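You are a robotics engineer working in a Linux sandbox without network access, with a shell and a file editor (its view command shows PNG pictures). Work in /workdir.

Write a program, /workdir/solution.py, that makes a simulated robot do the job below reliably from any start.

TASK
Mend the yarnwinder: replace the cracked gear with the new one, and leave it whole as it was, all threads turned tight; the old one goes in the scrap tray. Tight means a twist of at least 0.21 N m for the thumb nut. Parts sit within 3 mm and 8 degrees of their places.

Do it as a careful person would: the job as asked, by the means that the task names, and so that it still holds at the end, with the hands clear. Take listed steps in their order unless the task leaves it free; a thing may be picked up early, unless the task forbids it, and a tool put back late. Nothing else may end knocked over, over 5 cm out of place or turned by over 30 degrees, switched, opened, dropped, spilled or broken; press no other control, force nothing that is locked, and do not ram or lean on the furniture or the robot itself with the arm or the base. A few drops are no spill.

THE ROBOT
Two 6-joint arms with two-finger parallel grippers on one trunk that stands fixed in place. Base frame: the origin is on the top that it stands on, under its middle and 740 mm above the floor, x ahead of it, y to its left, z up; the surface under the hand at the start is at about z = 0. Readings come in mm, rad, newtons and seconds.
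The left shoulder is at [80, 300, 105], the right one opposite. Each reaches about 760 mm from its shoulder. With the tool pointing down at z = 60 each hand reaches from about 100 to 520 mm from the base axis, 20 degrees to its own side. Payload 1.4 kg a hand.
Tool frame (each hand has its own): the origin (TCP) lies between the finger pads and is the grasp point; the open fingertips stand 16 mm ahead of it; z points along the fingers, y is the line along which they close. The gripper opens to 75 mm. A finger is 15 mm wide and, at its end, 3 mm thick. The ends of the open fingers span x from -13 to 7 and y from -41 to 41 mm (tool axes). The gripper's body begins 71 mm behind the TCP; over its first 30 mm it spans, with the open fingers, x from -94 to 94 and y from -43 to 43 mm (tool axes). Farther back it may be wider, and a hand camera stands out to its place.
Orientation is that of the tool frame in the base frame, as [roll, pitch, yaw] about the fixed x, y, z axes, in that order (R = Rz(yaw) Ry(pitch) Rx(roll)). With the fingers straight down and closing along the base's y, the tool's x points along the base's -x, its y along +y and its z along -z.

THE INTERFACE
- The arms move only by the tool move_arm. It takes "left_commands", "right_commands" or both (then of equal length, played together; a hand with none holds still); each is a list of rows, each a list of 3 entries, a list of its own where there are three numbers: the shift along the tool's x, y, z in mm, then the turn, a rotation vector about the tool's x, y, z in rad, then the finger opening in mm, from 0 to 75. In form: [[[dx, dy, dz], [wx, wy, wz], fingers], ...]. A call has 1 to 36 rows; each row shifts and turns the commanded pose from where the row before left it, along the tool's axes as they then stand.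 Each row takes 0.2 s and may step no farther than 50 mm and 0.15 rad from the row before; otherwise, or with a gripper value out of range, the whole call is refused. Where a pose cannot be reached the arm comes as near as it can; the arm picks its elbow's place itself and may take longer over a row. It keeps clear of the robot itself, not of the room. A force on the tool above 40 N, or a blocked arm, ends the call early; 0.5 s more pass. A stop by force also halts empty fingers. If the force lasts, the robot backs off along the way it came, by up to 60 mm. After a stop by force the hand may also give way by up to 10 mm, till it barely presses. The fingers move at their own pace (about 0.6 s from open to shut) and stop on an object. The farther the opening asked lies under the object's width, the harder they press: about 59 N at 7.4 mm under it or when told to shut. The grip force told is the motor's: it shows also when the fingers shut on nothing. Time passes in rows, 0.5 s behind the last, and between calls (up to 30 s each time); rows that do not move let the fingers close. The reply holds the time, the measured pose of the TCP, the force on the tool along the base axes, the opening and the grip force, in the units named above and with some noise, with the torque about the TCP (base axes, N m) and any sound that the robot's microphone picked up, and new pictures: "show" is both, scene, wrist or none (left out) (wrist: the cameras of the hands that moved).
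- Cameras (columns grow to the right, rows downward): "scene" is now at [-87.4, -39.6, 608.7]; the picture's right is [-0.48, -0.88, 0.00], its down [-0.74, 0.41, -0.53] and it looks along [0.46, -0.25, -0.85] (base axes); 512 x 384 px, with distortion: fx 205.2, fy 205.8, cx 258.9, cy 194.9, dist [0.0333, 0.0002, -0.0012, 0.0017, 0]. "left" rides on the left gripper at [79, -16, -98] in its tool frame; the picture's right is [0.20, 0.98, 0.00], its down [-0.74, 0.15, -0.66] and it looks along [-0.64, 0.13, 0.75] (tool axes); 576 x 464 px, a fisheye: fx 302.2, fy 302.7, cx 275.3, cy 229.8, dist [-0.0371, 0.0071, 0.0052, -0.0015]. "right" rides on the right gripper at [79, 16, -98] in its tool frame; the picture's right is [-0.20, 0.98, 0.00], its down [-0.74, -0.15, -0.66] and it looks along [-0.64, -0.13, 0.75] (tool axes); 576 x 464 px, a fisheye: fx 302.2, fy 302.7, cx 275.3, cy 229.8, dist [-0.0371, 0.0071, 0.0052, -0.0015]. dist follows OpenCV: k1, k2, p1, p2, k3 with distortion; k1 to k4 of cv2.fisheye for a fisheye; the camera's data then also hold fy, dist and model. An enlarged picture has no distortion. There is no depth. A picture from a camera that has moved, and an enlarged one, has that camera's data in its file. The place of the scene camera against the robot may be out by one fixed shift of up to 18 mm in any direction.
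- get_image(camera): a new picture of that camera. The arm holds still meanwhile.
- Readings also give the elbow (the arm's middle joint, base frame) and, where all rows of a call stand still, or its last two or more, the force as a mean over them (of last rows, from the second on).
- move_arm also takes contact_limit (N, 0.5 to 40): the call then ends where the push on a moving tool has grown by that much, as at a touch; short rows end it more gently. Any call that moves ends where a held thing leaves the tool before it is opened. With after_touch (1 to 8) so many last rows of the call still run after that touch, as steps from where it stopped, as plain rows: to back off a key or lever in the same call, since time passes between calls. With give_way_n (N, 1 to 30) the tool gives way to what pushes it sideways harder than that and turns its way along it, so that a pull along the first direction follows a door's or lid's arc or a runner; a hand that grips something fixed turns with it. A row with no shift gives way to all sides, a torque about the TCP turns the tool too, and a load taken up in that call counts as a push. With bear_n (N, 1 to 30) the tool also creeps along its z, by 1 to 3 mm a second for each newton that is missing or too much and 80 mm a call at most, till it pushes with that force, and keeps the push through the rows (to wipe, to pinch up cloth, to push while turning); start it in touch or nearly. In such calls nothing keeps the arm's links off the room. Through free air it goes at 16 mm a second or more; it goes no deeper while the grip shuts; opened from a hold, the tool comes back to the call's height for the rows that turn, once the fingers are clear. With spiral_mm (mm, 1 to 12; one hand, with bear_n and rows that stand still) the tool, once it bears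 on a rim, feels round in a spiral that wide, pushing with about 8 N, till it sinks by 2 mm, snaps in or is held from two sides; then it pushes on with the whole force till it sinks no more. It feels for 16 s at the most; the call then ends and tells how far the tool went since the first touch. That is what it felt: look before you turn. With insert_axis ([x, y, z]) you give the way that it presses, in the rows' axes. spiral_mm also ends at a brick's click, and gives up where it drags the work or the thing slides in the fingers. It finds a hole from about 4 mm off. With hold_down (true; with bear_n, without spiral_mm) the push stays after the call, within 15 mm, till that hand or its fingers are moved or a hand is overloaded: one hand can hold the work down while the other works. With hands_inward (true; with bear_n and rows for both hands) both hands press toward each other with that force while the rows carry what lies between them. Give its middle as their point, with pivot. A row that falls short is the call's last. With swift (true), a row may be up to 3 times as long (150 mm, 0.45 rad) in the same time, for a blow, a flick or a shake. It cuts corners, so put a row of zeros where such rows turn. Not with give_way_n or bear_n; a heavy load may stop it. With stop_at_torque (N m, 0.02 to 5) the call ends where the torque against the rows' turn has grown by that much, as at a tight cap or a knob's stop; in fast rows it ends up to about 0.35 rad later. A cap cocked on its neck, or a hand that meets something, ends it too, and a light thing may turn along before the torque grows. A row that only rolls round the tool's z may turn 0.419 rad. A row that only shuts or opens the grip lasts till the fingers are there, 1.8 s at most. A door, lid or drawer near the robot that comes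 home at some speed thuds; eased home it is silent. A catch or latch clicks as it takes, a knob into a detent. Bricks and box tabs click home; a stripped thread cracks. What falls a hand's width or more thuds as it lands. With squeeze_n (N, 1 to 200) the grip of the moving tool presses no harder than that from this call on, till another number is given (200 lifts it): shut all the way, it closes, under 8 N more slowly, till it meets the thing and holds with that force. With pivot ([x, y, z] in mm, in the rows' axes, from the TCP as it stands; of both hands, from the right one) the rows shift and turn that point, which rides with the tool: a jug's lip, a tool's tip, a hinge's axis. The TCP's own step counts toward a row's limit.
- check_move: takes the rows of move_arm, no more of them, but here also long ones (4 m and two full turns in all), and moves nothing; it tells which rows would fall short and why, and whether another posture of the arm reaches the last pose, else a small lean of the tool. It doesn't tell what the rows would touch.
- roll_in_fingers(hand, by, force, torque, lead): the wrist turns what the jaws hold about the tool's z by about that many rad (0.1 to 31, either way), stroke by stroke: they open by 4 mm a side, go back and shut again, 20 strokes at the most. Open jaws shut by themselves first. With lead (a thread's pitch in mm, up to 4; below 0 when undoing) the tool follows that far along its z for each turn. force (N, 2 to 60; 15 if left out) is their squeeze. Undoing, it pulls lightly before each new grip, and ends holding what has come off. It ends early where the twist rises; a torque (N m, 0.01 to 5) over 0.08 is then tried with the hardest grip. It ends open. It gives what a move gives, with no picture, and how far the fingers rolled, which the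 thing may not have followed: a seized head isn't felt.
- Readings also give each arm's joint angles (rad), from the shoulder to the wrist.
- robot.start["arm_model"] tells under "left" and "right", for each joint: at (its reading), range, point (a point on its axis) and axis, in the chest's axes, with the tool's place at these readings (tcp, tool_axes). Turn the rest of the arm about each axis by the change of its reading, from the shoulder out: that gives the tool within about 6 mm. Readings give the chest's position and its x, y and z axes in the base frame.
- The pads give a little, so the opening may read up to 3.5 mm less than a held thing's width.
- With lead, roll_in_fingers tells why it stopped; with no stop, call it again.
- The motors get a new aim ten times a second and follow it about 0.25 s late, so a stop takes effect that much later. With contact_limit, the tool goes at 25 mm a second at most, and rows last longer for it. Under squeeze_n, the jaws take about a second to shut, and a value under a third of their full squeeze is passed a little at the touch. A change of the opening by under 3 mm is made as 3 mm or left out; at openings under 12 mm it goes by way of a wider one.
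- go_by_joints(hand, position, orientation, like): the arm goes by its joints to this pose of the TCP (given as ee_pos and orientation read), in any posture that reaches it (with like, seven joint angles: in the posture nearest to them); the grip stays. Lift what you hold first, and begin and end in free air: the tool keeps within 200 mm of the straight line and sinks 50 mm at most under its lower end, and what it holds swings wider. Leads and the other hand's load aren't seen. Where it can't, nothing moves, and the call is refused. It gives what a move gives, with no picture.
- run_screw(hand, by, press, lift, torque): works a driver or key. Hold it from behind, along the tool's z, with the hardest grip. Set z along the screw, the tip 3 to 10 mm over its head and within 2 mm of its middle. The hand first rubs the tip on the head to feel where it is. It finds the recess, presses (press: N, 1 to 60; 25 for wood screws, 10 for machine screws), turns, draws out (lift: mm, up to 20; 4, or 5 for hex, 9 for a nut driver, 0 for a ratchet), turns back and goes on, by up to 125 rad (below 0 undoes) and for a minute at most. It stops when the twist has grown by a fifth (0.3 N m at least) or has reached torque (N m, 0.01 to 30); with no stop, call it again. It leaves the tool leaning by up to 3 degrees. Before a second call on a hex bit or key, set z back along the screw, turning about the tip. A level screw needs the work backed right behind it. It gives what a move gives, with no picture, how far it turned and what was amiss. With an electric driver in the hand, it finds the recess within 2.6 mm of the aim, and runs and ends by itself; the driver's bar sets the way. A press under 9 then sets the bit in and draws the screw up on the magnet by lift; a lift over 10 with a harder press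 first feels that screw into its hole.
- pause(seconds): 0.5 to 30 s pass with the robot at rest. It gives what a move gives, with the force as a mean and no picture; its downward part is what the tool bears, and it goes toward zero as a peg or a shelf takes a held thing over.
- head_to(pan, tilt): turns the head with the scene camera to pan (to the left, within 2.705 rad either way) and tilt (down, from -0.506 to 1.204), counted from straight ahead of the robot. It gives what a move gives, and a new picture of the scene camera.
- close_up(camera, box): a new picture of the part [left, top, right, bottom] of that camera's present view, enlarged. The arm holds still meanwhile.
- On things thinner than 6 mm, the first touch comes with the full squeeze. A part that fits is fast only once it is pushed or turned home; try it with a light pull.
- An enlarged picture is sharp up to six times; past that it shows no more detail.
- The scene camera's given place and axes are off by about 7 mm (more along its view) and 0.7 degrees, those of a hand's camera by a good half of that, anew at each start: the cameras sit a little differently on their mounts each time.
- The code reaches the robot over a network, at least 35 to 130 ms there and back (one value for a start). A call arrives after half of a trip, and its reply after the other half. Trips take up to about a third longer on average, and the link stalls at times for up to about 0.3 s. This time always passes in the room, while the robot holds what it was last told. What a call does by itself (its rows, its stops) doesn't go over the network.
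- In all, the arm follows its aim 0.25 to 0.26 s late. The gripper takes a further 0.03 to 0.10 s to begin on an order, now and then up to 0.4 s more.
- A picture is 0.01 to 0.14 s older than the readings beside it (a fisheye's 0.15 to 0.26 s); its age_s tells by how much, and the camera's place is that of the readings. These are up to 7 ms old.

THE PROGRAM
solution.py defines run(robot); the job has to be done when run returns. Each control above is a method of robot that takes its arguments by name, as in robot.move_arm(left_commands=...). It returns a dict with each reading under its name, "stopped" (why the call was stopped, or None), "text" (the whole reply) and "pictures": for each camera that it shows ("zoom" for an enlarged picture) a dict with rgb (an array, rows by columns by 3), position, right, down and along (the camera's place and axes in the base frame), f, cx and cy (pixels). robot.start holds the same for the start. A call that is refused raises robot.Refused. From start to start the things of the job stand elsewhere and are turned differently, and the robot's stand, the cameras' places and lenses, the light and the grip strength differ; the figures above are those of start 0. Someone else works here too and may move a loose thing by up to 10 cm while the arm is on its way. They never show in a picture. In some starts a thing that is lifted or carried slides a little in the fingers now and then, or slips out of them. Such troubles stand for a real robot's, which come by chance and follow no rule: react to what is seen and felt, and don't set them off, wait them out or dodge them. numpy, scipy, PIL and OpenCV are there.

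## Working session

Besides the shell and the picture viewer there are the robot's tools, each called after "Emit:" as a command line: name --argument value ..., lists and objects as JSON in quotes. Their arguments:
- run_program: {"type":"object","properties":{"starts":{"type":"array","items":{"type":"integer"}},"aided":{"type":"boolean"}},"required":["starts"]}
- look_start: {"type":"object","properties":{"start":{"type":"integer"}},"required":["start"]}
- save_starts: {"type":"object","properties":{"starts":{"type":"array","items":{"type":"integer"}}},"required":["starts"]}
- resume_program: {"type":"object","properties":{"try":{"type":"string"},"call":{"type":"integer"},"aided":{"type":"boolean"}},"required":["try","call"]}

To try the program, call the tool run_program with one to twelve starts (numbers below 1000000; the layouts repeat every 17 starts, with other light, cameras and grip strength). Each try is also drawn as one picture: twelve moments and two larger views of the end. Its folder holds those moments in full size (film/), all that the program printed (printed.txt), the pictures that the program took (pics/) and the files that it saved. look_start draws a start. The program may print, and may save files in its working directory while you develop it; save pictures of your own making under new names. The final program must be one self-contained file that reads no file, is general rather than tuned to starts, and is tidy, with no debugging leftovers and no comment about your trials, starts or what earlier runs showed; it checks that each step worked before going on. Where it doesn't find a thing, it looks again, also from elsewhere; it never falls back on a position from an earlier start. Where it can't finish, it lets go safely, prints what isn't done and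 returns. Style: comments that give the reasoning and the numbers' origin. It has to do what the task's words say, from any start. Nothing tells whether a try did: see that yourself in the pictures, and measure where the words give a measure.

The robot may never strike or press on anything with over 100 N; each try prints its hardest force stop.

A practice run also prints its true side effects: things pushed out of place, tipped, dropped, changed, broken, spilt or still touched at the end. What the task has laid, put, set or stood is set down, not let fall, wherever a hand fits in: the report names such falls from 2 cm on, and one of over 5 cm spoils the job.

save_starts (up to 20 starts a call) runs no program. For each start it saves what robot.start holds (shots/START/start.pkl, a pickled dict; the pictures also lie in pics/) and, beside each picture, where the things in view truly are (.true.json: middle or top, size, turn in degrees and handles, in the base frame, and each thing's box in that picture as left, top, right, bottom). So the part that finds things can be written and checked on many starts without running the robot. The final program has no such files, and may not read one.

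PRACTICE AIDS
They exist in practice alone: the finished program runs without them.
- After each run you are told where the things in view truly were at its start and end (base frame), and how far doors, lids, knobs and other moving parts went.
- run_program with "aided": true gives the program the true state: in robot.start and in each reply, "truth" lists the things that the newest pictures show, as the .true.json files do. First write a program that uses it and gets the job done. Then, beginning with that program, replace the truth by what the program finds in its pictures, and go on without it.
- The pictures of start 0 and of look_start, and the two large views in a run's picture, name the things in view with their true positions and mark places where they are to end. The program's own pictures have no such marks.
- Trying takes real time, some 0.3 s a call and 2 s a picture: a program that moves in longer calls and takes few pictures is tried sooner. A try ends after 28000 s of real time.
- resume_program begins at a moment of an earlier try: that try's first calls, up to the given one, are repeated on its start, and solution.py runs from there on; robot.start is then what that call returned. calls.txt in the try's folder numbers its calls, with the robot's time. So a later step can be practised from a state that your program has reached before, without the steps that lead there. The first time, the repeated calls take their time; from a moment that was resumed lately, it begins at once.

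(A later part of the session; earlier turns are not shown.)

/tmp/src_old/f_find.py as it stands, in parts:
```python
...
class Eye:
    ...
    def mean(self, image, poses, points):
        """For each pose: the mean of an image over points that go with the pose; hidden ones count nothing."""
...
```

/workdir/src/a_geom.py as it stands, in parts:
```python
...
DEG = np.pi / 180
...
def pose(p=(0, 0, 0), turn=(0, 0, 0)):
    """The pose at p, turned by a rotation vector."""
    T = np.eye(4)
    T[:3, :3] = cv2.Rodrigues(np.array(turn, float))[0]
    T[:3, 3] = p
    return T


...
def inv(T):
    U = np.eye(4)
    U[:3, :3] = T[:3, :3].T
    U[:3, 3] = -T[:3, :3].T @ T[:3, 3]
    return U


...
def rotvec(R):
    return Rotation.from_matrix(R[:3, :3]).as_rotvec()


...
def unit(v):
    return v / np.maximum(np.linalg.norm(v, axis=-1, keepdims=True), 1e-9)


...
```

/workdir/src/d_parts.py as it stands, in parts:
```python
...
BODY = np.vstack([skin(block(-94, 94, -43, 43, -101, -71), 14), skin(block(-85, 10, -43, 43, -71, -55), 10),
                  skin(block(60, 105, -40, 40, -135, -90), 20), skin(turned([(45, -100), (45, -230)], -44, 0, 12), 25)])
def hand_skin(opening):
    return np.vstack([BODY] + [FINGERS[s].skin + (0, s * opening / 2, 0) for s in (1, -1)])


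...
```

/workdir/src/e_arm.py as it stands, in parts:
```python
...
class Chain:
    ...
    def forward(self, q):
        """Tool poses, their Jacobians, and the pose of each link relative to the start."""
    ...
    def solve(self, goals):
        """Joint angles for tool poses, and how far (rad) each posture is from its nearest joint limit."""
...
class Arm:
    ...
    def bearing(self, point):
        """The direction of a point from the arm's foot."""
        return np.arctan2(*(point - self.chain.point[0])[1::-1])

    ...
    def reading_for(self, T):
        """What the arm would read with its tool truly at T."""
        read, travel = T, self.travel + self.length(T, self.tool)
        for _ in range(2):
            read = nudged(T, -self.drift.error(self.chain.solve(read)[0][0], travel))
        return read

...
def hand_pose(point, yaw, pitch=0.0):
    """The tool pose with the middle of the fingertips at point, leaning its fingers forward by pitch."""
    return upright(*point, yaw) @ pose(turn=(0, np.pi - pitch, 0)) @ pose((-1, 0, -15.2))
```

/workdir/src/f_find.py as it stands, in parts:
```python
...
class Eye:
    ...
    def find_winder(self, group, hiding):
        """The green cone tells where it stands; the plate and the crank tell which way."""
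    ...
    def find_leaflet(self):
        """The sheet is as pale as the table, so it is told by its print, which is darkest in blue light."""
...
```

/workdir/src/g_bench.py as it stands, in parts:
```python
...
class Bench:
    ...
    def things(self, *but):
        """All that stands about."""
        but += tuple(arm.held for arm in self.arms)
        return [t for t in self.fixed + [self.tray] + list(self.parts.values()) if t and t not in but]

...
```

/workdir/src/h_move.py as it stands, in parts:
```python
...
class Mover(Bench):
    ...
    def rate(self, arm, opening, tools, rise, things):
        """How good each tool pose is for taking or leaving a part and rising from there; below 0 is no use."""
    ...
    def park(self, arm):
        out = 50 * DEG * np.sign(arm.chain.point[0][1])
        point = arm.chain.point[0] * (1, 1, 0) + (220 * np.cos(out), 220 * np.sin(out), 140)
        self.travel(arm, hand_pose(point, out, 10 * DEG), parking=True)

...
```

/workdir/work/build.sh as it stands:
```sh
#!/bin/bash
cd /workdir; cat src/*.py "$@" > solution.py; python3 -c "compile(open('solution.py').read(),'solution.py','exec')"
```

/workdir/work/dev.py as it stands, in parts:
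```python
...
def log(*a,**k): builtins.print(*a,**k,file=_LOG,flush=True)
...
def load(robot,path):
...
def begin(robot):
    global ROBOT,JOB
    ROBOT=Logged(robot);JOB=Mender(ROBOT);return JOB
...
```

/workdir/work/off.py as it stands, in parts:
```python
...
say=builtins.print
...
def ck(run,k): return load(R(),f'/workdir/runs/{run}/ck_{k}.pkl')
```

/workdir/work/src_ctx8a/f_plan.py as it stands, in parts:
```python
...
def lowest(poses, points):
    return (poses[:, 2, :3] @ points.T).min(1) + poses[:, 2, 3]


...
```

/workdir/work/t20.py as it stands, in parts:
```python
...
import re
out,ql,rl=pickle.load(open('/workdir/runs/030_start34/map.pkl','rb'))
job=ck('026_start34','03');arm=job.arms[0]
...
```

Emit:
resume_program --try "034_start65" --call 194 --aided true

```text
start 65: the program ran to its end; ended at 517 s after 72 calls; force stops 0; side effects: none; picture: runs/035_start65/film.png
truly, at the start (base frame, mm): new gear middle [234.0, 170.0, 32.0], turned 84.0 degrees; double gear middle [270.0, -130.0, 38.0], turned -90.0 degrees; bridge bar middle [270.0, -130.0, 62.0], turned -90.0 degrees; crank middle [253.0, -78.0, 91.0], turned -90.0 degrees; yarn cone middle [270.0, -175.0, 112.0], turned -90.0 degrees; thumb nut middle [270.0, -5.0, 74.0], turned -90.0 degrees; thumb nut middle [270.0, -255.0, 74.0], turned -90.0 degrees; axle cap middle [270.0, -78.0, 93.0], turned -90.0 degrees; cracked gear middle [270.0, -78.0, 52.0], turned -90.0 degrees; scrap top [310.0, -500.0, 4.0], turned -90.0 degrees; leaflet middle [485.0, -81.0, 133.0], turned -86.0 degrees; scrap tray middle [310.0, -500.0, 14.0], turned -90.0 degrees
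truly, at the end (base frame, mm): new gear middle [234.0, 170.0, 32.0], turned 84.0 degrees; double gear middle [270.0, -130.0, 38.0], turned -90.0 degrees; cone pinion middle [270.0, -175.0, 52.0], turned -90.0 degrees; bridge bar middle [270.0, -130.0, 62.0], turned -90.0 degrees; crank middle [194.0, 72.0, 22.0], turned -91.0 degrees; yarn cone middle [278.0, -384.0, 43.0], turned -163.0 degrees; thumb nut middle [110.0, 75.0, 8.0], turned -15.0 degrees; thumb nut middle [134.0, -237.0, 8.0], turned 173.0 degrees; axle cap middle [267.0, 72.0, 8.0], turned -90.0 degrees; cracked gear middle [271.0, -78.0, 52.0], turned -90.0 degrees; scrap top [310.0, -500.0, 4.0], turned -90.0 degrees; scrap tray middle [310.0, -500.0, 14.0], turned -90.0 degrees; leaflet middle [485.0, -81.0, 133.0], turned -86.0 degrees
#198 Setback: resumed.
#222 Setback: the right nut is not where it was.
#244 Setback: the left arm did not get there: out of reach.
#247 Setback: the left arm did not get there: out of reach.
#250 Setback: the left arm did not get there: out of reach.
#252 Setback: no hand could reach the right nut where it lay.
#255 Setback: the left arm did not get there: out of reach.
#258 Setback: the left arm did not get there: out of reach.
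#261 Setback: the left arm did not get there: out of reach.
#263 Setback: no hand could reach the right nut where it lay.
#265 Setback: no hand could reach the right nut where it lay.
#266 Setback: no hand could reach the right nut where it lay.
#266 FAILED Trouble('a step has failed 12 times')
```

```bash
cd /workdir; cut -c1-220 runs/035_start65/log.txt | grep -v "fit[0-9]" | head -70
```

```text
===== 5 take off the right nut
PRINT Setback: resumed.
   TROUBLE    #198 t0 r [ 253.1 -339.   122.4] yaw 37 lean 12 r-c [0. 0. 0. 0. 0. 0.] F [3. 1. 2.] Mz 0.05 w 22.4
   LOST right nut at [ 257. -336.  103.]
== checkpoint t198 call 198 t 0
   travel     #201 t395 r [ 236.5 -329.4  122.4] yaw -10 lean 0 r-c [ 0.4  0.2  0.4  0.1 -0.1  0.2] F [-1.  1. -1.] Mz 0.04 w 74.4
      #210 spot right nut by right: True [ 223.3 -303.6   15. ]
   travel     #211 t404 r [ 195.8 -465.7  156.4] yaw -50 lean 10 r-c [-1.8  0.7  0.5 -0.1  0.3 -0. ] F [-0.  2. -2.] Mz -0.01 w 74.4
   travel     #212 t409 l [ 185.9 -146.9  144.5] yaw -80 lean 31 r-c [ 0.1 -0.5 -0.  -0.2 -0.1  0.3] F [-1.  6. -3.] Mz 0.04 w 75.0
      #214 right nut at [ 223.9 -304.2   14.5]
   travel     #215 t416 l [ 265.9 -148.6  143.7] yaw -109 lean 30 r-c [-0.2 -0.5 -0.2  0.1 -0.1 -0.1] F [-4.  7. -3.] Mz 0.05 w 75.0
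      #217 right nut at [ 223.7 -304.2   14.3]
   FOUND right nut [ 223.7 -304.2   15.1]
   travel     #218 t424 l [203.8 466.1 157.6] yaw 49 lean 10 r-c [ 1.4 -0.5  1.  -0.   0.1 -0.3] F [-1. -3. -2.] Mz -0.04 w 75.0
   travel     #219 t430 r [ 216.4 -313.7   53.8] yaw 49 lean 10 r-c [-0.1 -0.6  0.1 -0.2  0.1 -0.1] F [ 0. -0.  2.] Mz -0.03 w 74.4
      #220 right nut NOT at [ 223.7 -304.2   15.1] est-true [ 71.2 -68.1  -0.4] yaw -19.0/-97 tilt 179.4/180
      #222 right nut NOT at [ 223.7 -304.2   15.1] est-true [ 71.2 -68.1  -0.4] yaw -19.0/-97 tilt 179.4/180
PRINT Setback: the right nut is not where it was.
   TROUBLE    #222 t430 r [ 216.3 -314.1   53.3] yaw 49 lean 11 r-c [-0.1 -0.6  0.1 -0.2  0.1 -0.1] F [ 0. -0.  2.] Mz -0.03 w 74.4
   LOST right nut at [ 224. -304.   15.]
== checkpoint t222 call 222 t 429.7
   travel     #225 t441 r [ 216.  -282.7  123.2] yaw -61 lean 1 r-c [ 0.4  0.2  0.7  0.2 -0.1  0.2] F [ 2. -0.  2.] Mz 0.04 w 74.4
   travel     #227 t449 r [ 213.1 -322.6  121. ] yaw 64 lean 0 r-c [ 0.5  0.3 -0.2  0.2 -0.  -0.3] F [ 2. -1.  2.] Mz -0.03 w 74.4
      #236 spot right nut by right: True [ 152.5 -235.8   15.3] est-true [ 0.   0.2 -0.2] yaw 59.7/-97 tilt 179.1/180
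   travel     #237 t460 r [ 198.5 -466.   156.9] yaw -49 lean 10 r-c [-0.7  0.6  0.7 -0.   0.2  0.3] F [-1.  2. -3.] Mz 0.02 w 74.4
   travel     #238 t466 l [ 165.8 -140.8  126. ] yaw -99 lean 20 r-c [ 1.2  1.1 -1.6  0.1 -0.1  0.2] F [-1.  4. -1.] Mz 0.06 w 75.0
      #240 right nut at [ 152.5 -237.6   16.4] est-true [-0.1 -1.6  0.9] yaw -66.7/-97 tilt 179.4/180
   travel     #241 t472 l [ 143.9 -142.4  125.7] yaw -89 lean 19 r-c [-0.3  1.2 -2.1  0.4  0.1 -0.3] F [ 1. -3. -1.] Mz -0.05 w 75.0
      #243 right nut at [ 152.3 -237.1   15.1] est-true [-0.2 -1.  -0.4] yaw 37.3/-97 tilt 179.8/180
   FOUND right nut [ 152.3 -237.1   15.1] est-true [-0.2 -1.  -0.4] yaw 37.3/-97 tilt 179.8/180
      [244 move_arm] left hand out of reach, approached as far as the arm can: row 4 (row 4: the arm would meet the robot's body; short by 6.0 mm and 0.017 rad)
PRINT Setback: the left arm did not get there: out of reach.
   TROUBLE    #244 t474 l [ 153.  -182.1   66.3] yaw -94 lean 33 r-c [0. 0. 0. 0. 0. 0.] F [ 2. -6.  1.] Mz 0.11 w 75.0
== checkpoint t244 call 244 t 474.3
      [247 move_arm] left hand out of reach, approached as far as the arm can: row 4 (row 4: the arm would meet the robot's body; short by 17.0 mm and 0.017 rad)
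PRINT Setback: the left arm did not get there: out of reach.
   TROUBLE    #247 t480 l [ 154.9 -192.9   66.4] yaw -96 lean 37 r-c [0. 0. 0. 0. 0. 0.] F [-1.  1.  3.] Mz -0.03 w 75.0
== checkpoint t247 call 247 t 480.2
      [250 move_arm] left hand out of reach, approached as far as the arm can: row 4 (row 4: the arm would meet the robot's body; short by 17.0 mm and 0.0 rad)
PRINT Setback: the left arm did not get there: out of reach.
   TROUBLE    #250 t486 l [ 156.6 -199.3   68. ] yaw -97 lean 39 r-c [0. 0. 0. 0. 0. 0.] F [0. 1. 4.] Mz -0.01 w 74.8
== checkpoint t250 call 250 t 486.2
PRINT Setback: no hand could reach the right nut where it lay.
   TROUBLE    #252 t490 l [ 156.5 -206.9  125.6] yaw -97 lean 41 r-c [-0.2 -2.2 -1.1 -0.5 -0.  -0.1] F [ 0.  0. -3.] Mz 0.01 w 75.0
== checkpoint t252 call 252 t 490.1
      [255 move_arm] left hand out of reach, approached as far as the arm can: row 5 (row 5: the arm would meet the robot's body; short by 17.0 mm and 0.0 rad)
PRINT Setback: the left arm did not get there: out of reach.
   TROUBLE    #255 t496 l [ 156.7 -200.8   67.1] yaw -97 lean 39 r-c [0. 0. 0. 0. 0. 0.] F [-0.  7.  0.] Mz 0.03 w 74.8
== checkpoint t255 call 255 t 495.6
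      [258 move_arm] left hand out of reach, approached as far as the arm can: row 4 (row 4: the arm would meet the robot's body; short by 19.0 mm and 0.0 rad)
PRINT Setback: the left arm did not get there: out of reach.
   TROUBLE    #258 t502 l [ 157.3 -200.6   67.4] yaw -97 lean 39 r-c [0. 0. 0. 0. 0. 0.] F [0. 1. 2.] Mz -0.01 w 74.8
== checkpoint t258 call 258 t 501.7
      [261 move_arm] left hand out of reach, approached as far as the arm can: row 4 (row 4: the arm would meet the robot's body; short by 16.0 mm and 0.0 rad)
PRINT Setback: the left arm did not get there: out of reach.
   TROUBLE    #261 t508 l [ 154.9 -198.8   67.2] yaw -97 lean 39 r-c [0. 0. 0. 0. 0. 0.] F [1. 2. 4.] Mz -0.09 w 74.8
== checkpoint t261 call 261 t 507.7
PRINT Setback: no hand could reach the right nut where it lay.
   TROUBLE    #263 t512 l [ 157.4 -204.3  123.7] yaw -97 lean 40 r-c [ 1.  -2.1 -1.3 -0.6 -0.1  0.1] F [ 0. -1. -3.] Mz 0.01 w 75.0
== checkpoint t263 call 263 t 511.6
PRINT Setback: no hand could reach the right nut where it lay.
   TROUBLE    #265 t515 l [ 158.3 -206.4  137.7] yaw -97 lean 41 r-c [ 0.3 -0.8 -0.5 -0.3 -0.1  0. ] F [-0.  1. -3.] Mz 0.01 w 75.0
== checkpoint t265 call 265 t 515.2
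PRINT Setback: no hand could reach the right nut where it lay.
Traceback (most recent call last):
  File "solution.py", line 2427, in run
    try: f(robot)
         ~^^^^^^^
  File "solution.py", line 2441, in run
    log('=====',k,text);job.persist(again,part);save(job,'%02d'%k)
```

View /workdir/runs/035_start65/film.png

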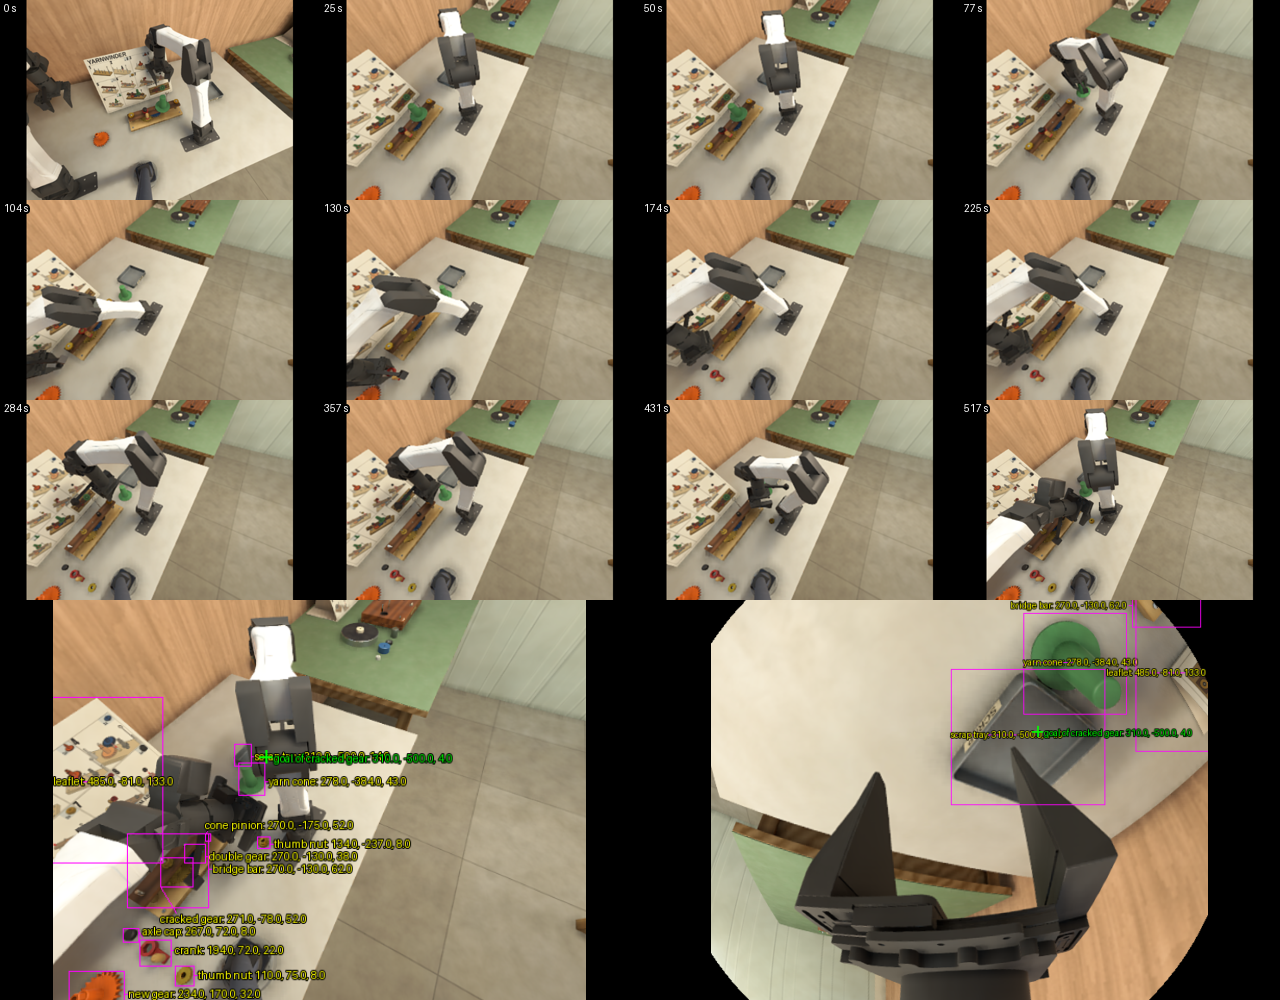

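```bash
cd /workdir; cat work/off.py; cat work/t22.py; cat > /tmp/t.py <<'EOF'
exec(open('/workdir/work/off.py').read())
job=ck('035_start65','t244');p=job.parts['right nut'];arm=job.arms[0]
say(p.pose.round(1), arm.chain.point[0], arm.chain.range, arm.chain.zero)
top=p.pose[:3,3]
for lean in (-40,-30,-20,-10,0,10,20):
    tools=np.array([hand_pose((top[0],top[1],8),arm.bearing(top)+d*DEG,lean*DEG) for d in (-60,-40,-20,0,20,40,60)])
    q,room=arm.chain.solve([arm.reading_for(T) for T in tools])
    say(lean,room.round(2),q[3].round(2), job.rate(arm,p.wide,tools,35,job.things(p)).round(0))
EOF
python3 /tmp/t.py
```

```text
"""offline helper: exec current src + dev harness, load checkpoints"""
import sys,glob,time,os
os.chdir('/workdir')
for _f in sorted(glob.glob('/workdir/src/[a-w]_*.py'))+['/workdir/work/dev.py']: exec(compile(open(_f).read(),_f,'exec'))
say=builtins.print
class R: Refused=Exception;start={}
def ck(run,k): return load(R(),f'/workdir/runs/{run}/ck_{k}.pkl')
exec(open('/workdir/work/off.py').read())
job=ck('034_start65','t214');part=job.parts['right nut'];T=part.pose
say(T[:3,3],job.base.pose[:3,3],[(t.name,t.pose[:2,3].round()) for t in job.things(part) if np.linalg.norm((t.pose-T)[:2,3])<150],[len(a.misses) for a in job.arms])
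for g in part.handles():
    tools=T@g
    k=tools[:,2,2]<-np.cos(55*DEG);n=len(g);g,tools=g[k],tools[k]
    for arm in job.arms:
        r=job.rate(arm,part.wide,tools,part.rise(T),job.things(part))
        pts=hand_skin(part.wide);room=clearance(tools,pts,job.things(part));lo=lowest(tools,pts);lb=lowest(tools,BODY)
        err=arm.drift.error(arm.chain.solve(tools[0])[0][0],np.inf)
        j=arm.chain.solve(tools)[1];sw=np.abs(wrap(hand_yaw(tools)-arm.bearing(T[:3,3])))/DEG
        good=(room>5)&(lo>-2)&(lb>8)
        say(part.handle,arm.side,n,len(g),'room',(room>5).sum(),'low',(lo>-2).sum(),lo.max(),'clear',good.sum(),'joints',(good&(j>0.04)).sum(),'swing',(good&(j>0.04)&(sw<115)).sum(),'rated',(r>0).sum(),(err*U6).round())
        for i in np.flatnonzero(good&(sw<115))[:400:6]: say('   yaw %d lean %d j %.2f room %.0f'%(hand_yaw(tools[i])/DEG,np.arccos(-tools[i,2,2])/DEG,j[i],room[i]),arm.chain.solve(tools[i])[0][0].round(2))
[[   1.    -0.1   -0.   152.3]
 [  -0.1   -1.     0.  -237.1]
 [  -0.    -0.    -1.    15.1]
 [   0.     0.     0.     1. ]] [  60.  -300.1   64.1] [[-2.58  3.02]
 [-1.54  2.06]
 [ 0.03  3.05]
 [-1.54  1.54]
 [ 0.03  3.11]
 [-2.06  2.06]] [0.21 0.43 1.28 1.43 1.56 0.2 ]
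-40 [-0.06 -0.03  0.    0.02  0.03  0.01 -0.03] [0.65 0.34 2.25 1.21 1.53 0.08] [-1. -1. -1. -1. -1. -1. -1.]
-30 [-0.08 -0.04 -0.01  0.02  0.02 -0.   -0.04] [0.66 0.14 2.34 1.14 1.54 0.09] [-1. -1. -1. -1. -1. -1. -1.]
-20 [-0.09 -0.06 -0.02  0.    0.01 -0.02 -0.05] [ 0.67 -0.06  2.43  1.08  1.55  0.11] [-1. -1. -1. -1. -1. -1. -1.]
-10 [-0.12 -0.08 -0.04 -0.01  0.   -0.04 -0.08] [ 0.68 -0.28  2.52  1.03  1.56  0.13] [-1. -1. -1. -1. -1. -1. -1.]
0 [-0.15 -0.11 -0.06 -0.02 -0.02 -0.06 -0.1 ] [ 0.71 -0.51  2.6   1.01  1.57  0.15] [-1. -1. -1. -1. -1. -1. -1.]
10 [-0.19 -0.14 -0.09 -0.04 -0.04 -0.09 -0.15] [ 0.74 -0.76  2.68  1.01  1.6   0.19] [-1. -1. -1. -1. -1. -1. -1.]
20 [-0.26 -0.2  -0.14 -0.09 -0.09 -0.14 -0.21] [ 0.81 -1.03  2.74  1.05  1.65  0.25] [-1. -1. -1. -1. -1. -1. -1.]
```

```bash
cd /workdir; grep -l check_move work/*.py; for f in $(grep -l check_move work/ex*.py | tail -1); do cat $f; done; ls runs | grep -E "^0(29|30)"; head -c 2500 runs/030*/log.txt
```

```text
work/ex10.py
work/ex11.py
@guarded
def run(robot):
    job=begin(robot);job.find_winder();job.find_leaflet()
    for arm in job.arms[::-1]: job.park(arm)
    arm=job.arms[0];out=[]
    via=hand_pose((260,-330,130),0,20*DEG)
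    rng=np.random.default_rng(0)
    while len(out)<900:
        r,b=rng.uniform(70,230),rng.uniform(-100,100)*DEG
        p=np.array([60+r*np.cos(b),-300+r*np.sin(b),rng.choice([3,20,40,80,120])])
        yaw=arm.bearing(p)+rng.uniform(-115,115)*DEG;lean=rng.choice([-50,-40,-30,-20,-10,0,10,20,30,40,50])*DEG
        T=hand_pose(p,yaw,lean)
        q,room=arm.chain.solve(T)
        if room[0]<0.04 or clearance(T[None],hand_skin(40),[job.fixed[0]])[0]<-10 or lowest(T[None],hand_skin(40))[0]<-5: continue
        rows=[];c=arm.command
        for G in (via,raised(T,10),T):
            s=inv(c)@G;rows.append([s[:3,3].tolist(),rotvec(s).tolist(),40.0]);c=G
        try: r=robot.check_move(right_commands=rows)
        except robot.Refused as e: log('refused',e);continue
        if len(out)<6: log(r['text'][:600])
        out.append((T,q[0],r['text']))
    pickle.dump((out,job.arms[1].q,job.arms[1].read),open('map.pkl','wb'))
029_start34
030_start34
      fit1 BASE+CONE+CAP+CRANK+NUT+NUT+BAR q0.87 len1608 [-4.8 -1.3 10.4  0.5 -0.1 -0.2]
   travel     #4 t6 l [200.3 469.1 153.6] yaw 50 lean 10 r-c [-0.   0.8 -0.6  0.1  0.1  0.1] F [ 2.  1. -0.] Mz 0.02 w 75.0
   travel     #5 t9 r [ 198.1 -466.3  155.1] yaw -51 lean 10 r-c [-0.9  0.4 -0.   0.   0.3 -0.3] F [-2.  3. -3.] Mz -0.06 w 75.0
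right hand would fall short: row 2, 3 (row 2: the arm would meet the robot's body; short by 10.0 mm and 0.175 rad; no clear posture reaches the last pose from here; it does with the tool turned by [0.157, 0.07, 0.209] rad about the base axes)
every row is in reach
every row is in reach
every row is in reach
every row is in reach
every row is in reach
```

```bash
cd /workdir; cat > /tmp/t.py <<'EOF'
exec(open('/workdir/work/off.py').read())
job=ck('035_start65','t244');arm=job.arms[0]
out=pickle.load(open('runs/030_start34/map.pkl','rb'))[0]
T=np.array([o[0] for o in out]);q=np.array([o[1] for o in out]);ok=np.array(['every row' in o[2] for o in out])
from collections import Counter
import re
say(Counter(re.sub(r'[\d.]+','#',o[2])[:110] for o in out).most_common(6))
foot=arm.chain.point[0]
# candidate explanation: nearest distance of the hand's points to the foot axis, by height band
r=np.hypot(*(T[:,:2,3]-foot[:2]).T)
lean=np.array([np.arcsin(np.dot(t[:2,2],unit((t[:3,3]-foot)*(1,1,0))[:2]))/DEG for t in T])
def dist(points,top):
    P=points@T[:,:3,:3].transpose(0,2,1)+T[:,None,:3,3]
    d=np.hypot(P[...,0]-foot[0],P[...,1]-foot[1]);dz=np.maximum(0,P[...,2]-top)
    return np.hypot(d,dz).min(1)
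for name,pts in (('tcp',np.zeros((1,3))),('body',BODY),('hand',hand_skin(40)),('finger',hand_skin(40)[len(BODY):])):
  for top in (60,100,150):
    d=dist(pts,top);best=max((((d>t)==ok).mean(),t) for t in range(0,200,2));say(name,top,best,'max bad',np.sort(d[~ok])[-5:].round(),'min good',np.sort(d[ok])[:5].round())
m=T[:,2,3]<45
for i in np.flatnonzero(m&(r<125))[np.argsort(r[m&(r<125)])]: say('r %.0f z %.0f radial lean %.0f q'%(r[i],T[i,2,3],lean[i]),q[i].round(2),ok[i],out[i][2][28:110] if not ok[i] else '')
EOF
python3 /tmp/t.py | cut -c1-200 | head -90
```

```text
[('every row is in reach', 725), ("right hand would fall short: row #, # (row #: the arm would meet the robot's body; short by # mm and # rad; no", 118), ("right hand would fall short: row #, # (row #
tcp 60 (np.float64(0.8666666666666667), 130) max bad [213. 213. 218. 218. 223.] min good [ 91.  92.  94.  98. 100.]
tcp 100 (np.float64(0.8588888888888889), 122) max bad [206. 213. 218. 218. 223.] min good [84. 88. 92. 95. 95.]
tcp 150 (np.float64(0.8544444444444445), 122) max bad [206. 213. 218. 218. 223.] min good [84. 88. 88. 92. 93.]
body 60 (np.float64(0.8277777777777777), 86) max bad [168. 171. 171. 173. 177.] min good [53. 56. 66. 67. 67.]
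body 100 (np.float64(0.8322222222222222), 82) max bad [153. 153. 154. 166. 167.] min good [48. 51. 51. 55. 55.]
body 150 (np.float64(0.8066666666666666), 20) max bad [145. 146. 148. 164. 167.] min good [17. 20. 22. 23. 28.]
hand 60 (np.float64(0.8544444444444445), 86) max bad [165. 168. 168. 173. 177.] min good [53. 56. 66. 67. 67.]
hand 100 (np.float64(0.8466666666666667), 76) max bad [152. 153. 154. 166. 166.] min good [48. 51. 51. 55. 55.]
hand 150 (np.float64(0.8066666666666666), 20) max bad [145. 146. 148. 164. 166.] min good [17. 20. 22. 23. 28.]
finger 60 (np.float64(0.8855555555555555), 98) max bad [174. 176. 180. 185. 190.] min good [71. 77. 78. 78. 78.]
finger 100 (np.float64(0.8844444444444445), 86) max bad [167. 169. 170. 183. 184.] min good [71. 74. 75. 78. 78.]
finger 150 (np.float64(0.8744444444444445), 80) max bad [167. 169. 170. 182. 184.] min good [55. 67. 71. 73. 74.]
r 91 z 29 radial lean -46 q [0.5  0.46 2.22 1.33 1.47 0.09] False  row 2 (row 2: the arm would meet the robot's body; short by 5.0 mm and 0.035 rad;
r 92 z 14 radial lean -36 q [-0.72  0.32  2.31  1.2   1.46  0.13] True 
r 94 z 14 radial lean -39 q [1.3  0.34 2.29 1.21 1.53 0.05] False  row 2, 3 (row 2: the arm would meet the robot's body; short by 136.0 mm and 0.855
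r 94 z 31 radial lean -37 q [-0.74  0.28  2.27  1.28  1.48  0.11] False  row 2 (row 2: the arm would meet the robot's body; short by 4.0 mm and 0.035 rad;
r 95 z 34 radial lean -6 q [-0.36 -0.26  2.54  1.15  1.77 -0.59] False  row 2, 3 (row 2: the arm would meet the robot's body; short by 32.0 mm and 0.122 
r 98 z 31 radial lean -40 q [-0.37  0.31  2.24  1.29  1.58 -0.01] True 
r 101 z 31 radial lean -22 q [-1.05  0.22  2.35  1.23  1.32  0.31] False  row 3 (row 3: the arm would meet the robot's body; short by 11.0 mm and 0.0 rad; 
r 102 z 29 radial lean -26 q [0.91 0.41 2.29 1.28 1.29 0.25] False  row 2, 3 (row 2: the arm would meet the robot's body; short by 79.0 mm and 0.419 
r 106 z 14 radial lean -32 q [-1.3   0.34  2.28  1.2   1.4   0.2 ] False  row 2, 3 (row 2: the arm would meet the robot's body; short by 30.0 mm and 0.297 
r 106 z 35 radial lean 0 q [-2.05 -0.6   2.6   1.14  1.57  1.1 ] False  row 2, 3 (row 2: the arm would meet the robot's body; short by 138.0 mm and 1.798
r 106 z 31 radial lean -40 q [-0.31  0.33  2.21  1.3   1.55  0.03] True 
r 108 z 14 radial lean -31 q [0.98 0.34 2.28 1.2  1.39 0.22] False  row 2, 3 (row 2: the arm would meet the robot's body; short by 61.0 mm and 0.314 
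r 108 z 33 radial lean -17 q [0.8  0.06 2.38 1.18 1.36 0.39] False  row 2, 3 (row 2: the arm would meet the robot's body; short by 18.0 mm and 0.07 r
r 109 z 34 radial lean -7 q [ 0.91 -0.19  2.49  1.13  1.37  0.6 ] False  row 2, 3 (row 2: the arm would meet the robot's body; short by 51.0 mm and 0.157 
r 109 z 35 radial lean 2 q [ 0.03 -0.65  2.6   1.14  1.74  1.22] False  row 2, 3 (row 2: the arm would meet the robot's body; short by 28.0 mm and 0.244 
r 111 z 35 radial lean -3 q [-0.98 -0.59  2.58  1.25  1.91  1.87] False  row 2, 3 (row 2: the arm would meet the robot's body; short by 67.0 mm and 0.995 
r 111 z 35 radial lean 1 q [ 1.66 -0.52  2.61  1.13  1.72 -1.07] False  row 2, 3 (row 2: the arm would meet the robot's body; short by 102.0 mm and 1.292
r 111 z 14 radial lean -20 q [-0.98  0.29  2.35  1.15  1.85 -0.35] False  row 2, 3 (row 2: the arm would meet the robot's body; short by 44.0 mm and 0.209 
r 111 z 35 radial lean 0 q [-1.33 -0.49  2.55  1.08  1.57 -0.76] False  row 2, 3 (row 2: the arm would meet the robot's body; short by 136.0 mm and 0.367
r 113 z 33 radial lean 5 q [-0.25 -0.19  2.6   1.11  1.2   0.75] False  row 2, 3 (row 2: the arm would meet the robot's body; short by 35.0 mm and 0.262 
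r 114 z 31 radial lean -39 q [-1.66  0.35  2.18  1.31  1.52  0.06] False  row 2, 3 (row 2: the arm would meet the robot's body; short by 88.0 mm and 0.733 
r 115 z 16 radial lean -3 q [ 0.37 -0.02  2.54  1.04  1.24  0.63] False  row 2, 3 (row 2: the arm would meet the robot's body; short by 19.0 mm and 0.07 r
r 116 z 14 radial lean -28 q [ 1.21  0.35  2.27  1.19  1.79 -0.26] False  row 2, 3 (row 2: the arm would meet the robot's body; short by 19.0 mm and 0.175 
r 117 z 18 radial lean -6 q [-0.42 -0.25  2.53  1.01  1.48  0.57] True 
r 117 z 17 radial lean -1 q [-0.41 -0.23  2.59  1.02  1.31  0.81] False  row 2, 3 (row 2: the arm would meet the robot's body; short by 12.0 mm and 0.105 
r 117 z 31 radial lean -5 q [ 0.62  0.13  2.45  1.15  1.97 -0.52] True 
r 117 z 14 radial lean -23 q [-1.98  0.32  2.3   1.17  1.31  0.32] False  row 2, 3 (row 2: the arm would meet the robot's body; short by 91.0 mm and 0.942 
r 118 z 18 radial lean -3 q [-1.55 -0.31  2.57  1.01  1.45  0.78] False  row 2, 3 (row 2: the arm would meet the robot's body; short by 43.0 mm and 0.506 
r 119 z 16 radial lean -2 q [ 2.28 -0.03  2.55  1.03  1.92 -0.68] False  row 2, 3 (row 2: the arm would meet the robot's body; short by 161.0 mm and 1.815
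r 119 z 29 radial lean -49 q [0.42 0.54 2.08 1.4  1.51 0.05] True 
r 120 z 16 radial lean -14 q [ 2.12  0.11  2.41  1.09  1.82 -0.46] False  row 2, 3 (row 2: the arm would meet the robot's body; short by 173.0 mm and 1.693
r 120 z 35 radial lean 6 q [-0.93 -0.64  2.6   1.12  1.91  1.37] False  row 2, 3 (row 2: the arm would meet the robot's body; short by 43.0 mm and 0.541 
r 120 z 34 radial lean -15 q [-1.07 -0.05  2.37  1.14  1.71 -0.39] False  row 2, 3 (row 2: the arm would meet the robot's body; short by 9.0 mm and 0.035 r
r 120 z 17 radial lean -7 q [-0.73 -0.12  2.51  1.03  1.35  0.65] True 
r 121 z 17 radial lean 1 q [-0.7  -0.26  2.61  1.01  1.3   0.88] False  row 2, 3 (row 2: the arm would meet the robot's body; short by 12.0 mm and 0.14 r
r 121 z 34 radial lean 7 q [ 1.2  -0.57  2.6   1.19  2.09  1.72] False  row 2, 3 (row 2: the arm would meet the robot's body; short by 51.0 mm and 0.14 r
r 121 z 31 radial lean -30 q [-0.37  0.33  2.21  1.28  1.37  0.24] True 
r 121 z 35 radial lean -1 q [ 1.34 -0.59  2.58  1.15  1.74  1.51] False  row 2, 3 (row 2: the arm would meet the robot's body; short by 99.0 mm and 0.105 
r 121 z 31 radial lean 6 q [0.64 0.02 2.56 1.1  1.1  0.66] False  row 2, 3 (row 2: the arm would meet the robot's body; short by 102.0 mm and 0.401
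r 122 z 33 radial lean -24 q [-0.07  0.15  2.28  1.21  1.41  0.28] True 
r 123 z 34 radial lean -19 q [-0.95  0.02  2.31  1.16  1.52  0.14] True 
r 123 z 34 radial lean -1 q [ 1.82 -0.45  2.55  1.25  2.06  1.99] False  row 2, 3 (row 2: the arm would meet the robot's body; short by 104.0 mm and 0.087
r 125 z 34 radial lean -5 q [-1.13 -0.17  2.47  1.1   1.8  -0.71] False  row 2, 3 (row 2: the arm would meet the robot's body; short by 65.0 mm and 0.209 
```

```bash
cd /workdir; for r in runs/023_* runs/026_* runs/034_*; do echo "$(basename $r): $(grep -h PRINT $r/log.txt | grep -v mended | sed 's/PRINT //; s/Setback: //' | cut -c1-60 | uniq | head -4 | tr '\n' '|')"; done
```

```text
023_start17: the scrap tray is not where it was.|the right nut is not where it was.|
023_start18: the right nut slipped out of the fingers.|the bridge bar slipped out of the fingers.|no hand can take the bridge bar to a free place.|Giving up, as a step has failed seven times. Not done: put o|
023_start19: 
023_start21: the axle cap is not where it was.|
023_start23: the yarn cone slipped out of the fingers.|
023_start24: the crank slipped out of the fingers.|Giving up, as a step has failed seven times. Not done: take |
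023_start26: moved|
023_start27: 
023_start28: the left nut is not where it was.|the left nut did not stay where it was set.|
023_start29: 
023_start30: the scrap tray is nowhere to be seen.|
023_start33: moved|something has been moved.|the double gear is not where it was.|the crank does not sit on its seat.|
026_start24: the right arm did not get there: out of reach.|Giving up, as a step has failed seven times. Not done: take |
026_start34: moved|something has been moved.|the cracked gear slipped out of the fingers.|the cracked gear is nowhere to be seen.|
026_start37: 
026_start39: the right arm was stopped at a nut: stopped in row 9 (right |the crank does not sit on its seat.|
026_start42: the new gear slipped out of the fingers.|
026_start43: the scrap tray is not where it was.|
026_start44: 
026_start45: there is no clear way for the right hand.|the right arm did not get there: out of reach.|
026_start46: the double gear is not where it was.|
026_start48: the yarn cone is not where it was.|
026_start49: 
026_start53: 
034_start24: the right camera does not show the winder.|Giving up, as a step has failed 12 times. Not done: everythi|
034_start54: 
034_start55: the double gear is not where it was.|
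034_start56: the scrap tray is not where it was.|
034_start57: 
034_start59: moved|
034_start60: the crank slipped out of the fingers.|the crank could not be stood up in one go.|the crank slipped out of the fingers.|
034_start61: the bridge bar did not stay where it was set.|the bridge bar had to be drawn into the open.|the axle cap is not where it was.|the axle cap slipped out of the fingers.|
034_start62: the scrap tray is nowhere to be seen.|there is no clear way for the right hand.|the cracked gear slipped out of the fingers.|the cracked gear is not where it was.|
034_start63: the bridge bar is not where it was.|
034_start64: 
034_start65: the right nut slipped out of the fingers.|no hand can reach the right nut where it lies.|Giving up, as a step has failed 12 times. Not done: take off|
```

```bash
cd /workdir; cat > work/ex12.py <<'EOF'
@guarded
def run(robot):
    job=begin(robot);job.find_winder();job.find_leaflet()
    for arm in job.arms[::-1]: job.park(arm)
    out=[];rng=np.random.default_rng(0)
    while len(out)<900:
        arm=job.arms[len(out)>=550]
        if arm.side=='right':
            r,b=rng.uniform(72,145),rng.uniform(-70,70)*DEG
            p=np.array([60+r*np.cos(b),-300+r*np.sin(b),rng.choice([3,15,45])])
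            yaw=arm.bearing(p)+rng.uniform(-55,55)*DEG;lean=rng.uniform(-55,15)*DEG
            T=hand_pose(p,yaw,lean);vias=[hand_pose((260,-330,130),0,20*DEG),pose((70*np.cos(b),70*np.sin(b),20))@T]
        else:
            r,b=rng.uniform(80,230),rng.uniform(0,90)*DEG
            p=np.array([60+r*np.cos(b),-300+r*np.sin(b),rng.choice([3,15,45])])
            yaw=arm.bearing(p)+rng.uniform(-60,60)*DEG;lean=rng.uniform(0,50)*DEG
            T=hand_pose(p,yaw,lean);vias=[hand_pose((300,100,130),-0.6,20*DEG),pose((60,60,10))@T]
        q,room=arm.chain.solve(T)
        lim=np.minimum(q-arm.chain.range[:,0],arm.chain.range[:,1]-q)[0];lim[2]-=0.4
        if room[0]==-1 or lim.min()<0.04 or lowest(T[None],hand_skin(40))[0]<-5: continue
        rows=[];c=arm.command
        for G in vias+[T]:
            s=inv(c)@G;rows.append([s[:3,3].tolist(),rotvec(s).tolist(),40.0]);c=G
        try: r=robot.check_move(**{arm.side+'_commands':rows})
        except robot.Refused as e: log('refused',e);continue
        out.append((T,q[0],r['text'],arm.side))
    pickle.dump(out,open('map.pkl','wb'))
EOF
work/build.sh work/dev.py work/ex12.py
```

```text
(no output)
```

Emit:
run_program --starts '[34]' --aided true

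```text
start 34: the program ran to its end; ended at 125 s after 905 calls; force stops 0; side effects: none; picture: runs/036_start34/film.png
truly, at the start (base frame, mm): new gear middle [169.0, 28.0, 32.0], turned -160.0 degrees; double gear middle [270.0, -130.0, 38.0], turned -90.0 degrees; bridge bar middle [270.0, -130.0, 62.0], turned -90.0 degrees; crank middle [253.0, -78.0, 91.0], turned -90.0 degrees; yarn cone middle [270.0, -175.0, 112.0], turned -90.0 degrees; thumb nut middle [270.0, -5.0, 74.0], turned -90.0 degrees; thumb nut middle [270.0, -255.0, 74.0], turned -90.0 degrees; axle cap middle [270.0, -78.0, 93.0], turned -90.0 degrees; cracked gear middle [270.0, -78.0, 52.0], turned -90.0 degrees; scrap top [310.0, -500.0, 4.0], turned -90.0 degrees; scrap tray middle [310.0, -500.0, 14.0], turned -90.0 degrees; leaflet middle [471.0, -117.0, 133.0], turned -99.0 degrees
truly, at the end (base frame, mm): new gear middle [169.0, 28.0, 32.0], turned -160.0 degrees; double gear middle [270.0, -130.0, 38.0], turned -90.0 degrees; bridge bar middle [270.0, -130.0, 62.0], turned -90.0 degrees; crank middle [253.0, -78.0, 91.0], turned -90.0 degrees; yarn cone middle [270.0, -175.0, 112.0], turned -90.0 degrees; thumb nut middle [270.0, -5.0, 74.0], turned -90.0 degrees; thumb nut middle [270.0, -255.0, 74.0], turned -90.0 degrees; axle cap middle [270.0, -78.0, 93.0], turned -90.0 degrees; cracked gear middle [270.0, -78.0, 52.0], turned -90.0 degrees; scrap top [310.0, -500.0, 4.0], turned -90.0 degrees; scrap tray middle [310.0, -500.0, 14.0], turned -90.0 degrees
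```

```bash
cd /workdir; cat > /tmp/t.py <<'EOF'
exec(open('/workdir/work/off.py').read())
import matplotlib; matplotlib.use('Agg'); import matplotlib.pyplot as plt
EOF
python3 /tmp/t.py 2>&1 | tail -1
cat > /tmp/t.py <<'EOF'
exec(open('/workdir/work/off.py').read())
from scipy.optimize import minimize
job=ck('035_start65','t244')
allo=pickle.load(open('runs/036_start34/map.pkl','rb'))
foot=np.array([60,-300.])
for side in ('right','left'):
    arm=job.arms[side=='left'];out=[o for o in allo if o[3]==side]
    T=np.array([o[0] for o in out]);q=np.array([o[1] for o in out]);ok=np.array(['every row' in o[2] for o in out])
    r=np.hypot(*(T[:,:2,3]-foot).T);z=T[:,2,3]
    links=arm.chain.forward(q)[2]
    say(side,len(ok),ok.mean(),set(o[2].split(':')[2][:28] for o in out if ':' in o[2]))
    best=[]
    for x in range(-90,101,15):
      for zz in range(-200,31,15):
        for y in (0,20,40):
          d=np.minimum(*(np.hypot(*((T@np.array([x,s*y,zz,1.]))[:,:2]-foot).T) for s in (1,-1)))
          best.append(max((((d>t)==ok).mean(),t,x,y,zz) for t in range(30,220,2)))
    say(sorted(best)[::-1][:5])
    if side=='right':
        lean=np.array([np.arcsin(np.dot(t[:2,2],unit(t[:2,3]-foot)))/DEG for t in T])
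        for lo in range(-55,15,10):
            for a,b in ((0,.2),(.2,.45),(.45,1.2)):
                m=(lean>=lo)&(lean<lo+10)&(np.abs(q[:,5])>=a)&(np.abs(q[:,5])<b)&(z<45)
                say(lo,a,'bad up to',np.sort(r[m&~ok])[-3:].round(),'good from',np.sort(r[m&ok])[:3].round())
    else:
        w=np.hypot(*(links[4][:,:2]@np.r_[arm.chain.point[4],1]-foot).T)
        for lo in range(80,240,15):
            m=(r>=lo)&(r<lo+15);say(lo,m.sum(),ok[m].mean().round(2),'wrist bad',np.sort(w[m&~ok])[-4:].round(),'good',np.sort(w[m&ok])[:3].round(),'q0 bad',np.sort(q[m&~ok,0])[-3:].round(2))
EOF
python3 /tmp/t.py | sed 's/np.float64//g' | cut -c1-200
```

```text
ModuleNotFoundError: No module named 'matplotlib'
right 550 0.5127272727272727 {' the arm would meet the robo', ' joint 4 at its end (1 is at'}
[((0.730909090909091), 92, 45, 0, -65), ((0.730909090909091), 84, 60, 0, -80), ((0.7272727272727273), 104, 30, 0, -65), ((0.7272727272727273), 90, 45, 0, -80), ((0.7254545454545455), 114, 15, 0, -65)]
-55 0 bad up to [134. 143. 147.] good from []
-55 0.2 bad up to [] good from []
-55 0.45 bad up to [] good from []
-45 0 bad up to [145. 148. 149.] good from [86. 88. 90.]
-45 0.2 bad up to [] good from [128.]
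-45 0.45 bad up to [] good from []
-35 0 bad up to [ 94.  95. 110.] good from [91. 93. 96.]
-35 0.2 bad up to [ 98. 100.] good from [92. 96. 98.]
-35 0.45 bad up to [] good from []
-25 0 bad up to [115. 117. 128.] good from [101. 106. 107.]
-25 0.2 bad up to [121. 127. 129.] good from [84. 85. 89.]
-25 0.45 bad up to [] good from [148.]
-15 0 bad up to [126. 142. 143.] good from [112. 116. 129.]
-15 0.2 bad up to [117. 118. 119.] good from [ 81.  96. 103.]
-15 0.45 bad up to [ 91. 120.] good from [ 95. 114. 119.]
-5 0 bad up to [138. 142. 146.] good from []
-5 0.2 bad up to [120. 127. 137.] good from [104. 111. 120.]
-5 0.45 bad up to [126. 135. 138.] good from [105. 119. 123.]
5 0 bad up to [142. 143. 144.] good from []
5 0.2 bad up to [126. 133.] good from []
5 0.45 bad up to [131. 135. 140.] good from [125. 138.]
left 350 0.6057142857142858 {' the arm would meet the robo', ' the arm would meet the othe'}
[((0.8685714285714285), 110, -45, 40, -35), ((0.8657142857142858), 114, -45, 40, -50), ((0.8657142857142858), 108, -30, 40, -20), ((0.8628571428571429), 108, -60, 40, -50), ((0.86), 118, -30, 40, -35)
80 21 0.0 wrist bad [128. 130. 134. 145.] good [] q0 bad [1.55 1.56 1.58]
95 25 0.04 wrist bad [157. 163. 167. 178.] good [108.] q0 bad [1.61 1.63 1.63]
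110 27 0.15 wrist bad [159. 164. 168. 175.] good [128. 163. 183.] q0 bad [1.52 1.53 1.58]
125 35 0.26 wrist bad [169. 176. 179. 184.] good [103. 118. 131.] q0 bad [1.58 1.58 1.68]
140 33 0.55 wrist bad [142. 154. 168. 202.] good [ 89.  94. 108.] q0 bad [1.54 1.61 1.67]
155 34 0.76 wrist bad [165. 183. 212. 220.] good [104. 105. 117.] q0 bad [1.57 1.6  1.64]
170 41 0.88 wrist bad [197. 207. 214. 219.] good [121. 123. 129.] q0 bad [1.6  1.65 1.66]
185 36 0.92 wrist bad [121. 178. 195.] good [132. 142. 153.] q0 bad [1.37 1.53 1.64]
200 51 0.84 wrist bad [201. 209. 217. 222.] good [141. 150. 156.] q0 bad [1.57 1.58 1.6 ]
215 35 0.89 wrist bad [221. 228. 242. 285.] good [143. 168. 173.] q0 bad [1.42 1.43 1.74]
230 12 0.92 wrist bad [233.] good [226. 242. 243.] q0 bad [1.64]
```

```bash
cd /workdir; cat > /tmp/t.py <<'EOF'
exec(open('/workdir/work/off.py').read())
from scipy.optimize import differential_evolution
job=ck('035_start65','t244');arm=job.arms[0]
out=[o for o in pickle.load(open('runs/036_start34/map.pkl','rb')) if o[3]=='right']+pickle.load(open('runs/030_start34/map.pkl','rb'))[0]
out=[o for o in out if 'every row' in o[2] or ("robot's body" in o[2] and 'does with' in o[2] or 'no clear posture' in o[2] and "body" in o[2])]
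T=np.array([o[0] for o in out]);q=np.array([o[1] for o in out]);ok=np.array(['every row' in o[2] for o in out])
say(len(ok),ok.mean())
foot=np.array([60,-300.])
def f(p,show=False):
    a=np.hypot(*((T@np.array([p[0],p[1],p[2],1.]))[:,:2]-foot).T)-p[3]+p[9]*np.maximum(0,T[:,2,3]-70)
    b=np.hypot(*((T@np.array([p[4],0,p[5],1.]))[:,:2]-foot).T)-p[6]+p[7]*np.maximum(0,T[:,2,3]-70)-p[8]*np.abs(q[:,5])
    m=np.minimum(a,b)
    if show: say(p.round(1),'acc',((m>0)==ok).mean(),'false ok',((m>8)&~ok).sum(),'false bad',((m<0)&ok).sum())
    return np.log1p(np.exp(-np.where(ok,1,-1)*m/4).clip(0,30)).mean()
for seed in (0,1):
  r=differential_evolution(f,[(30,120),(-40,40),(-160,-40),(20,140),(-60,30),(-80,20),(50,150),(0,1.5),(0,40),(-.5,1)],seed=seed,maxiter=150,tol=1e-4)
  f(r.x,True)
f(np.array([0,0,0,0,0,0,100,.7,35,0.]),True)
f(np.array([90,0,-110,55,0,0,90,.7,20,0.]),True)
EOF
python3 /tmp/t.py | sed 's/np.float64//g' | cut -c1-200
```

```text
1354 0.7437223042836041
[ 97.6  25.3 -99.   64.7 -37.2 -27.4 131.4   0.6   7.5   1. ] acc 0.8980797636632201 false ok 46 false bad 57
[ 97.5  25.2 -98.9  64.7 -37.6 -27.8 131.9   0.6   7.2   1. ] acc 0.8973412112259971 false ok 46 false bad 58
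[  0.    0.    0.    0.    0.    0.  100.    0.7  35.    0. ] acc 0.8353028064992615 false ok 76 false bad 106
[  90.     0.  -110.    55.     0.     0.    90.     0.7   20.     0. ] acc 0.8345642540620384 false ok 128 false bad 49
```

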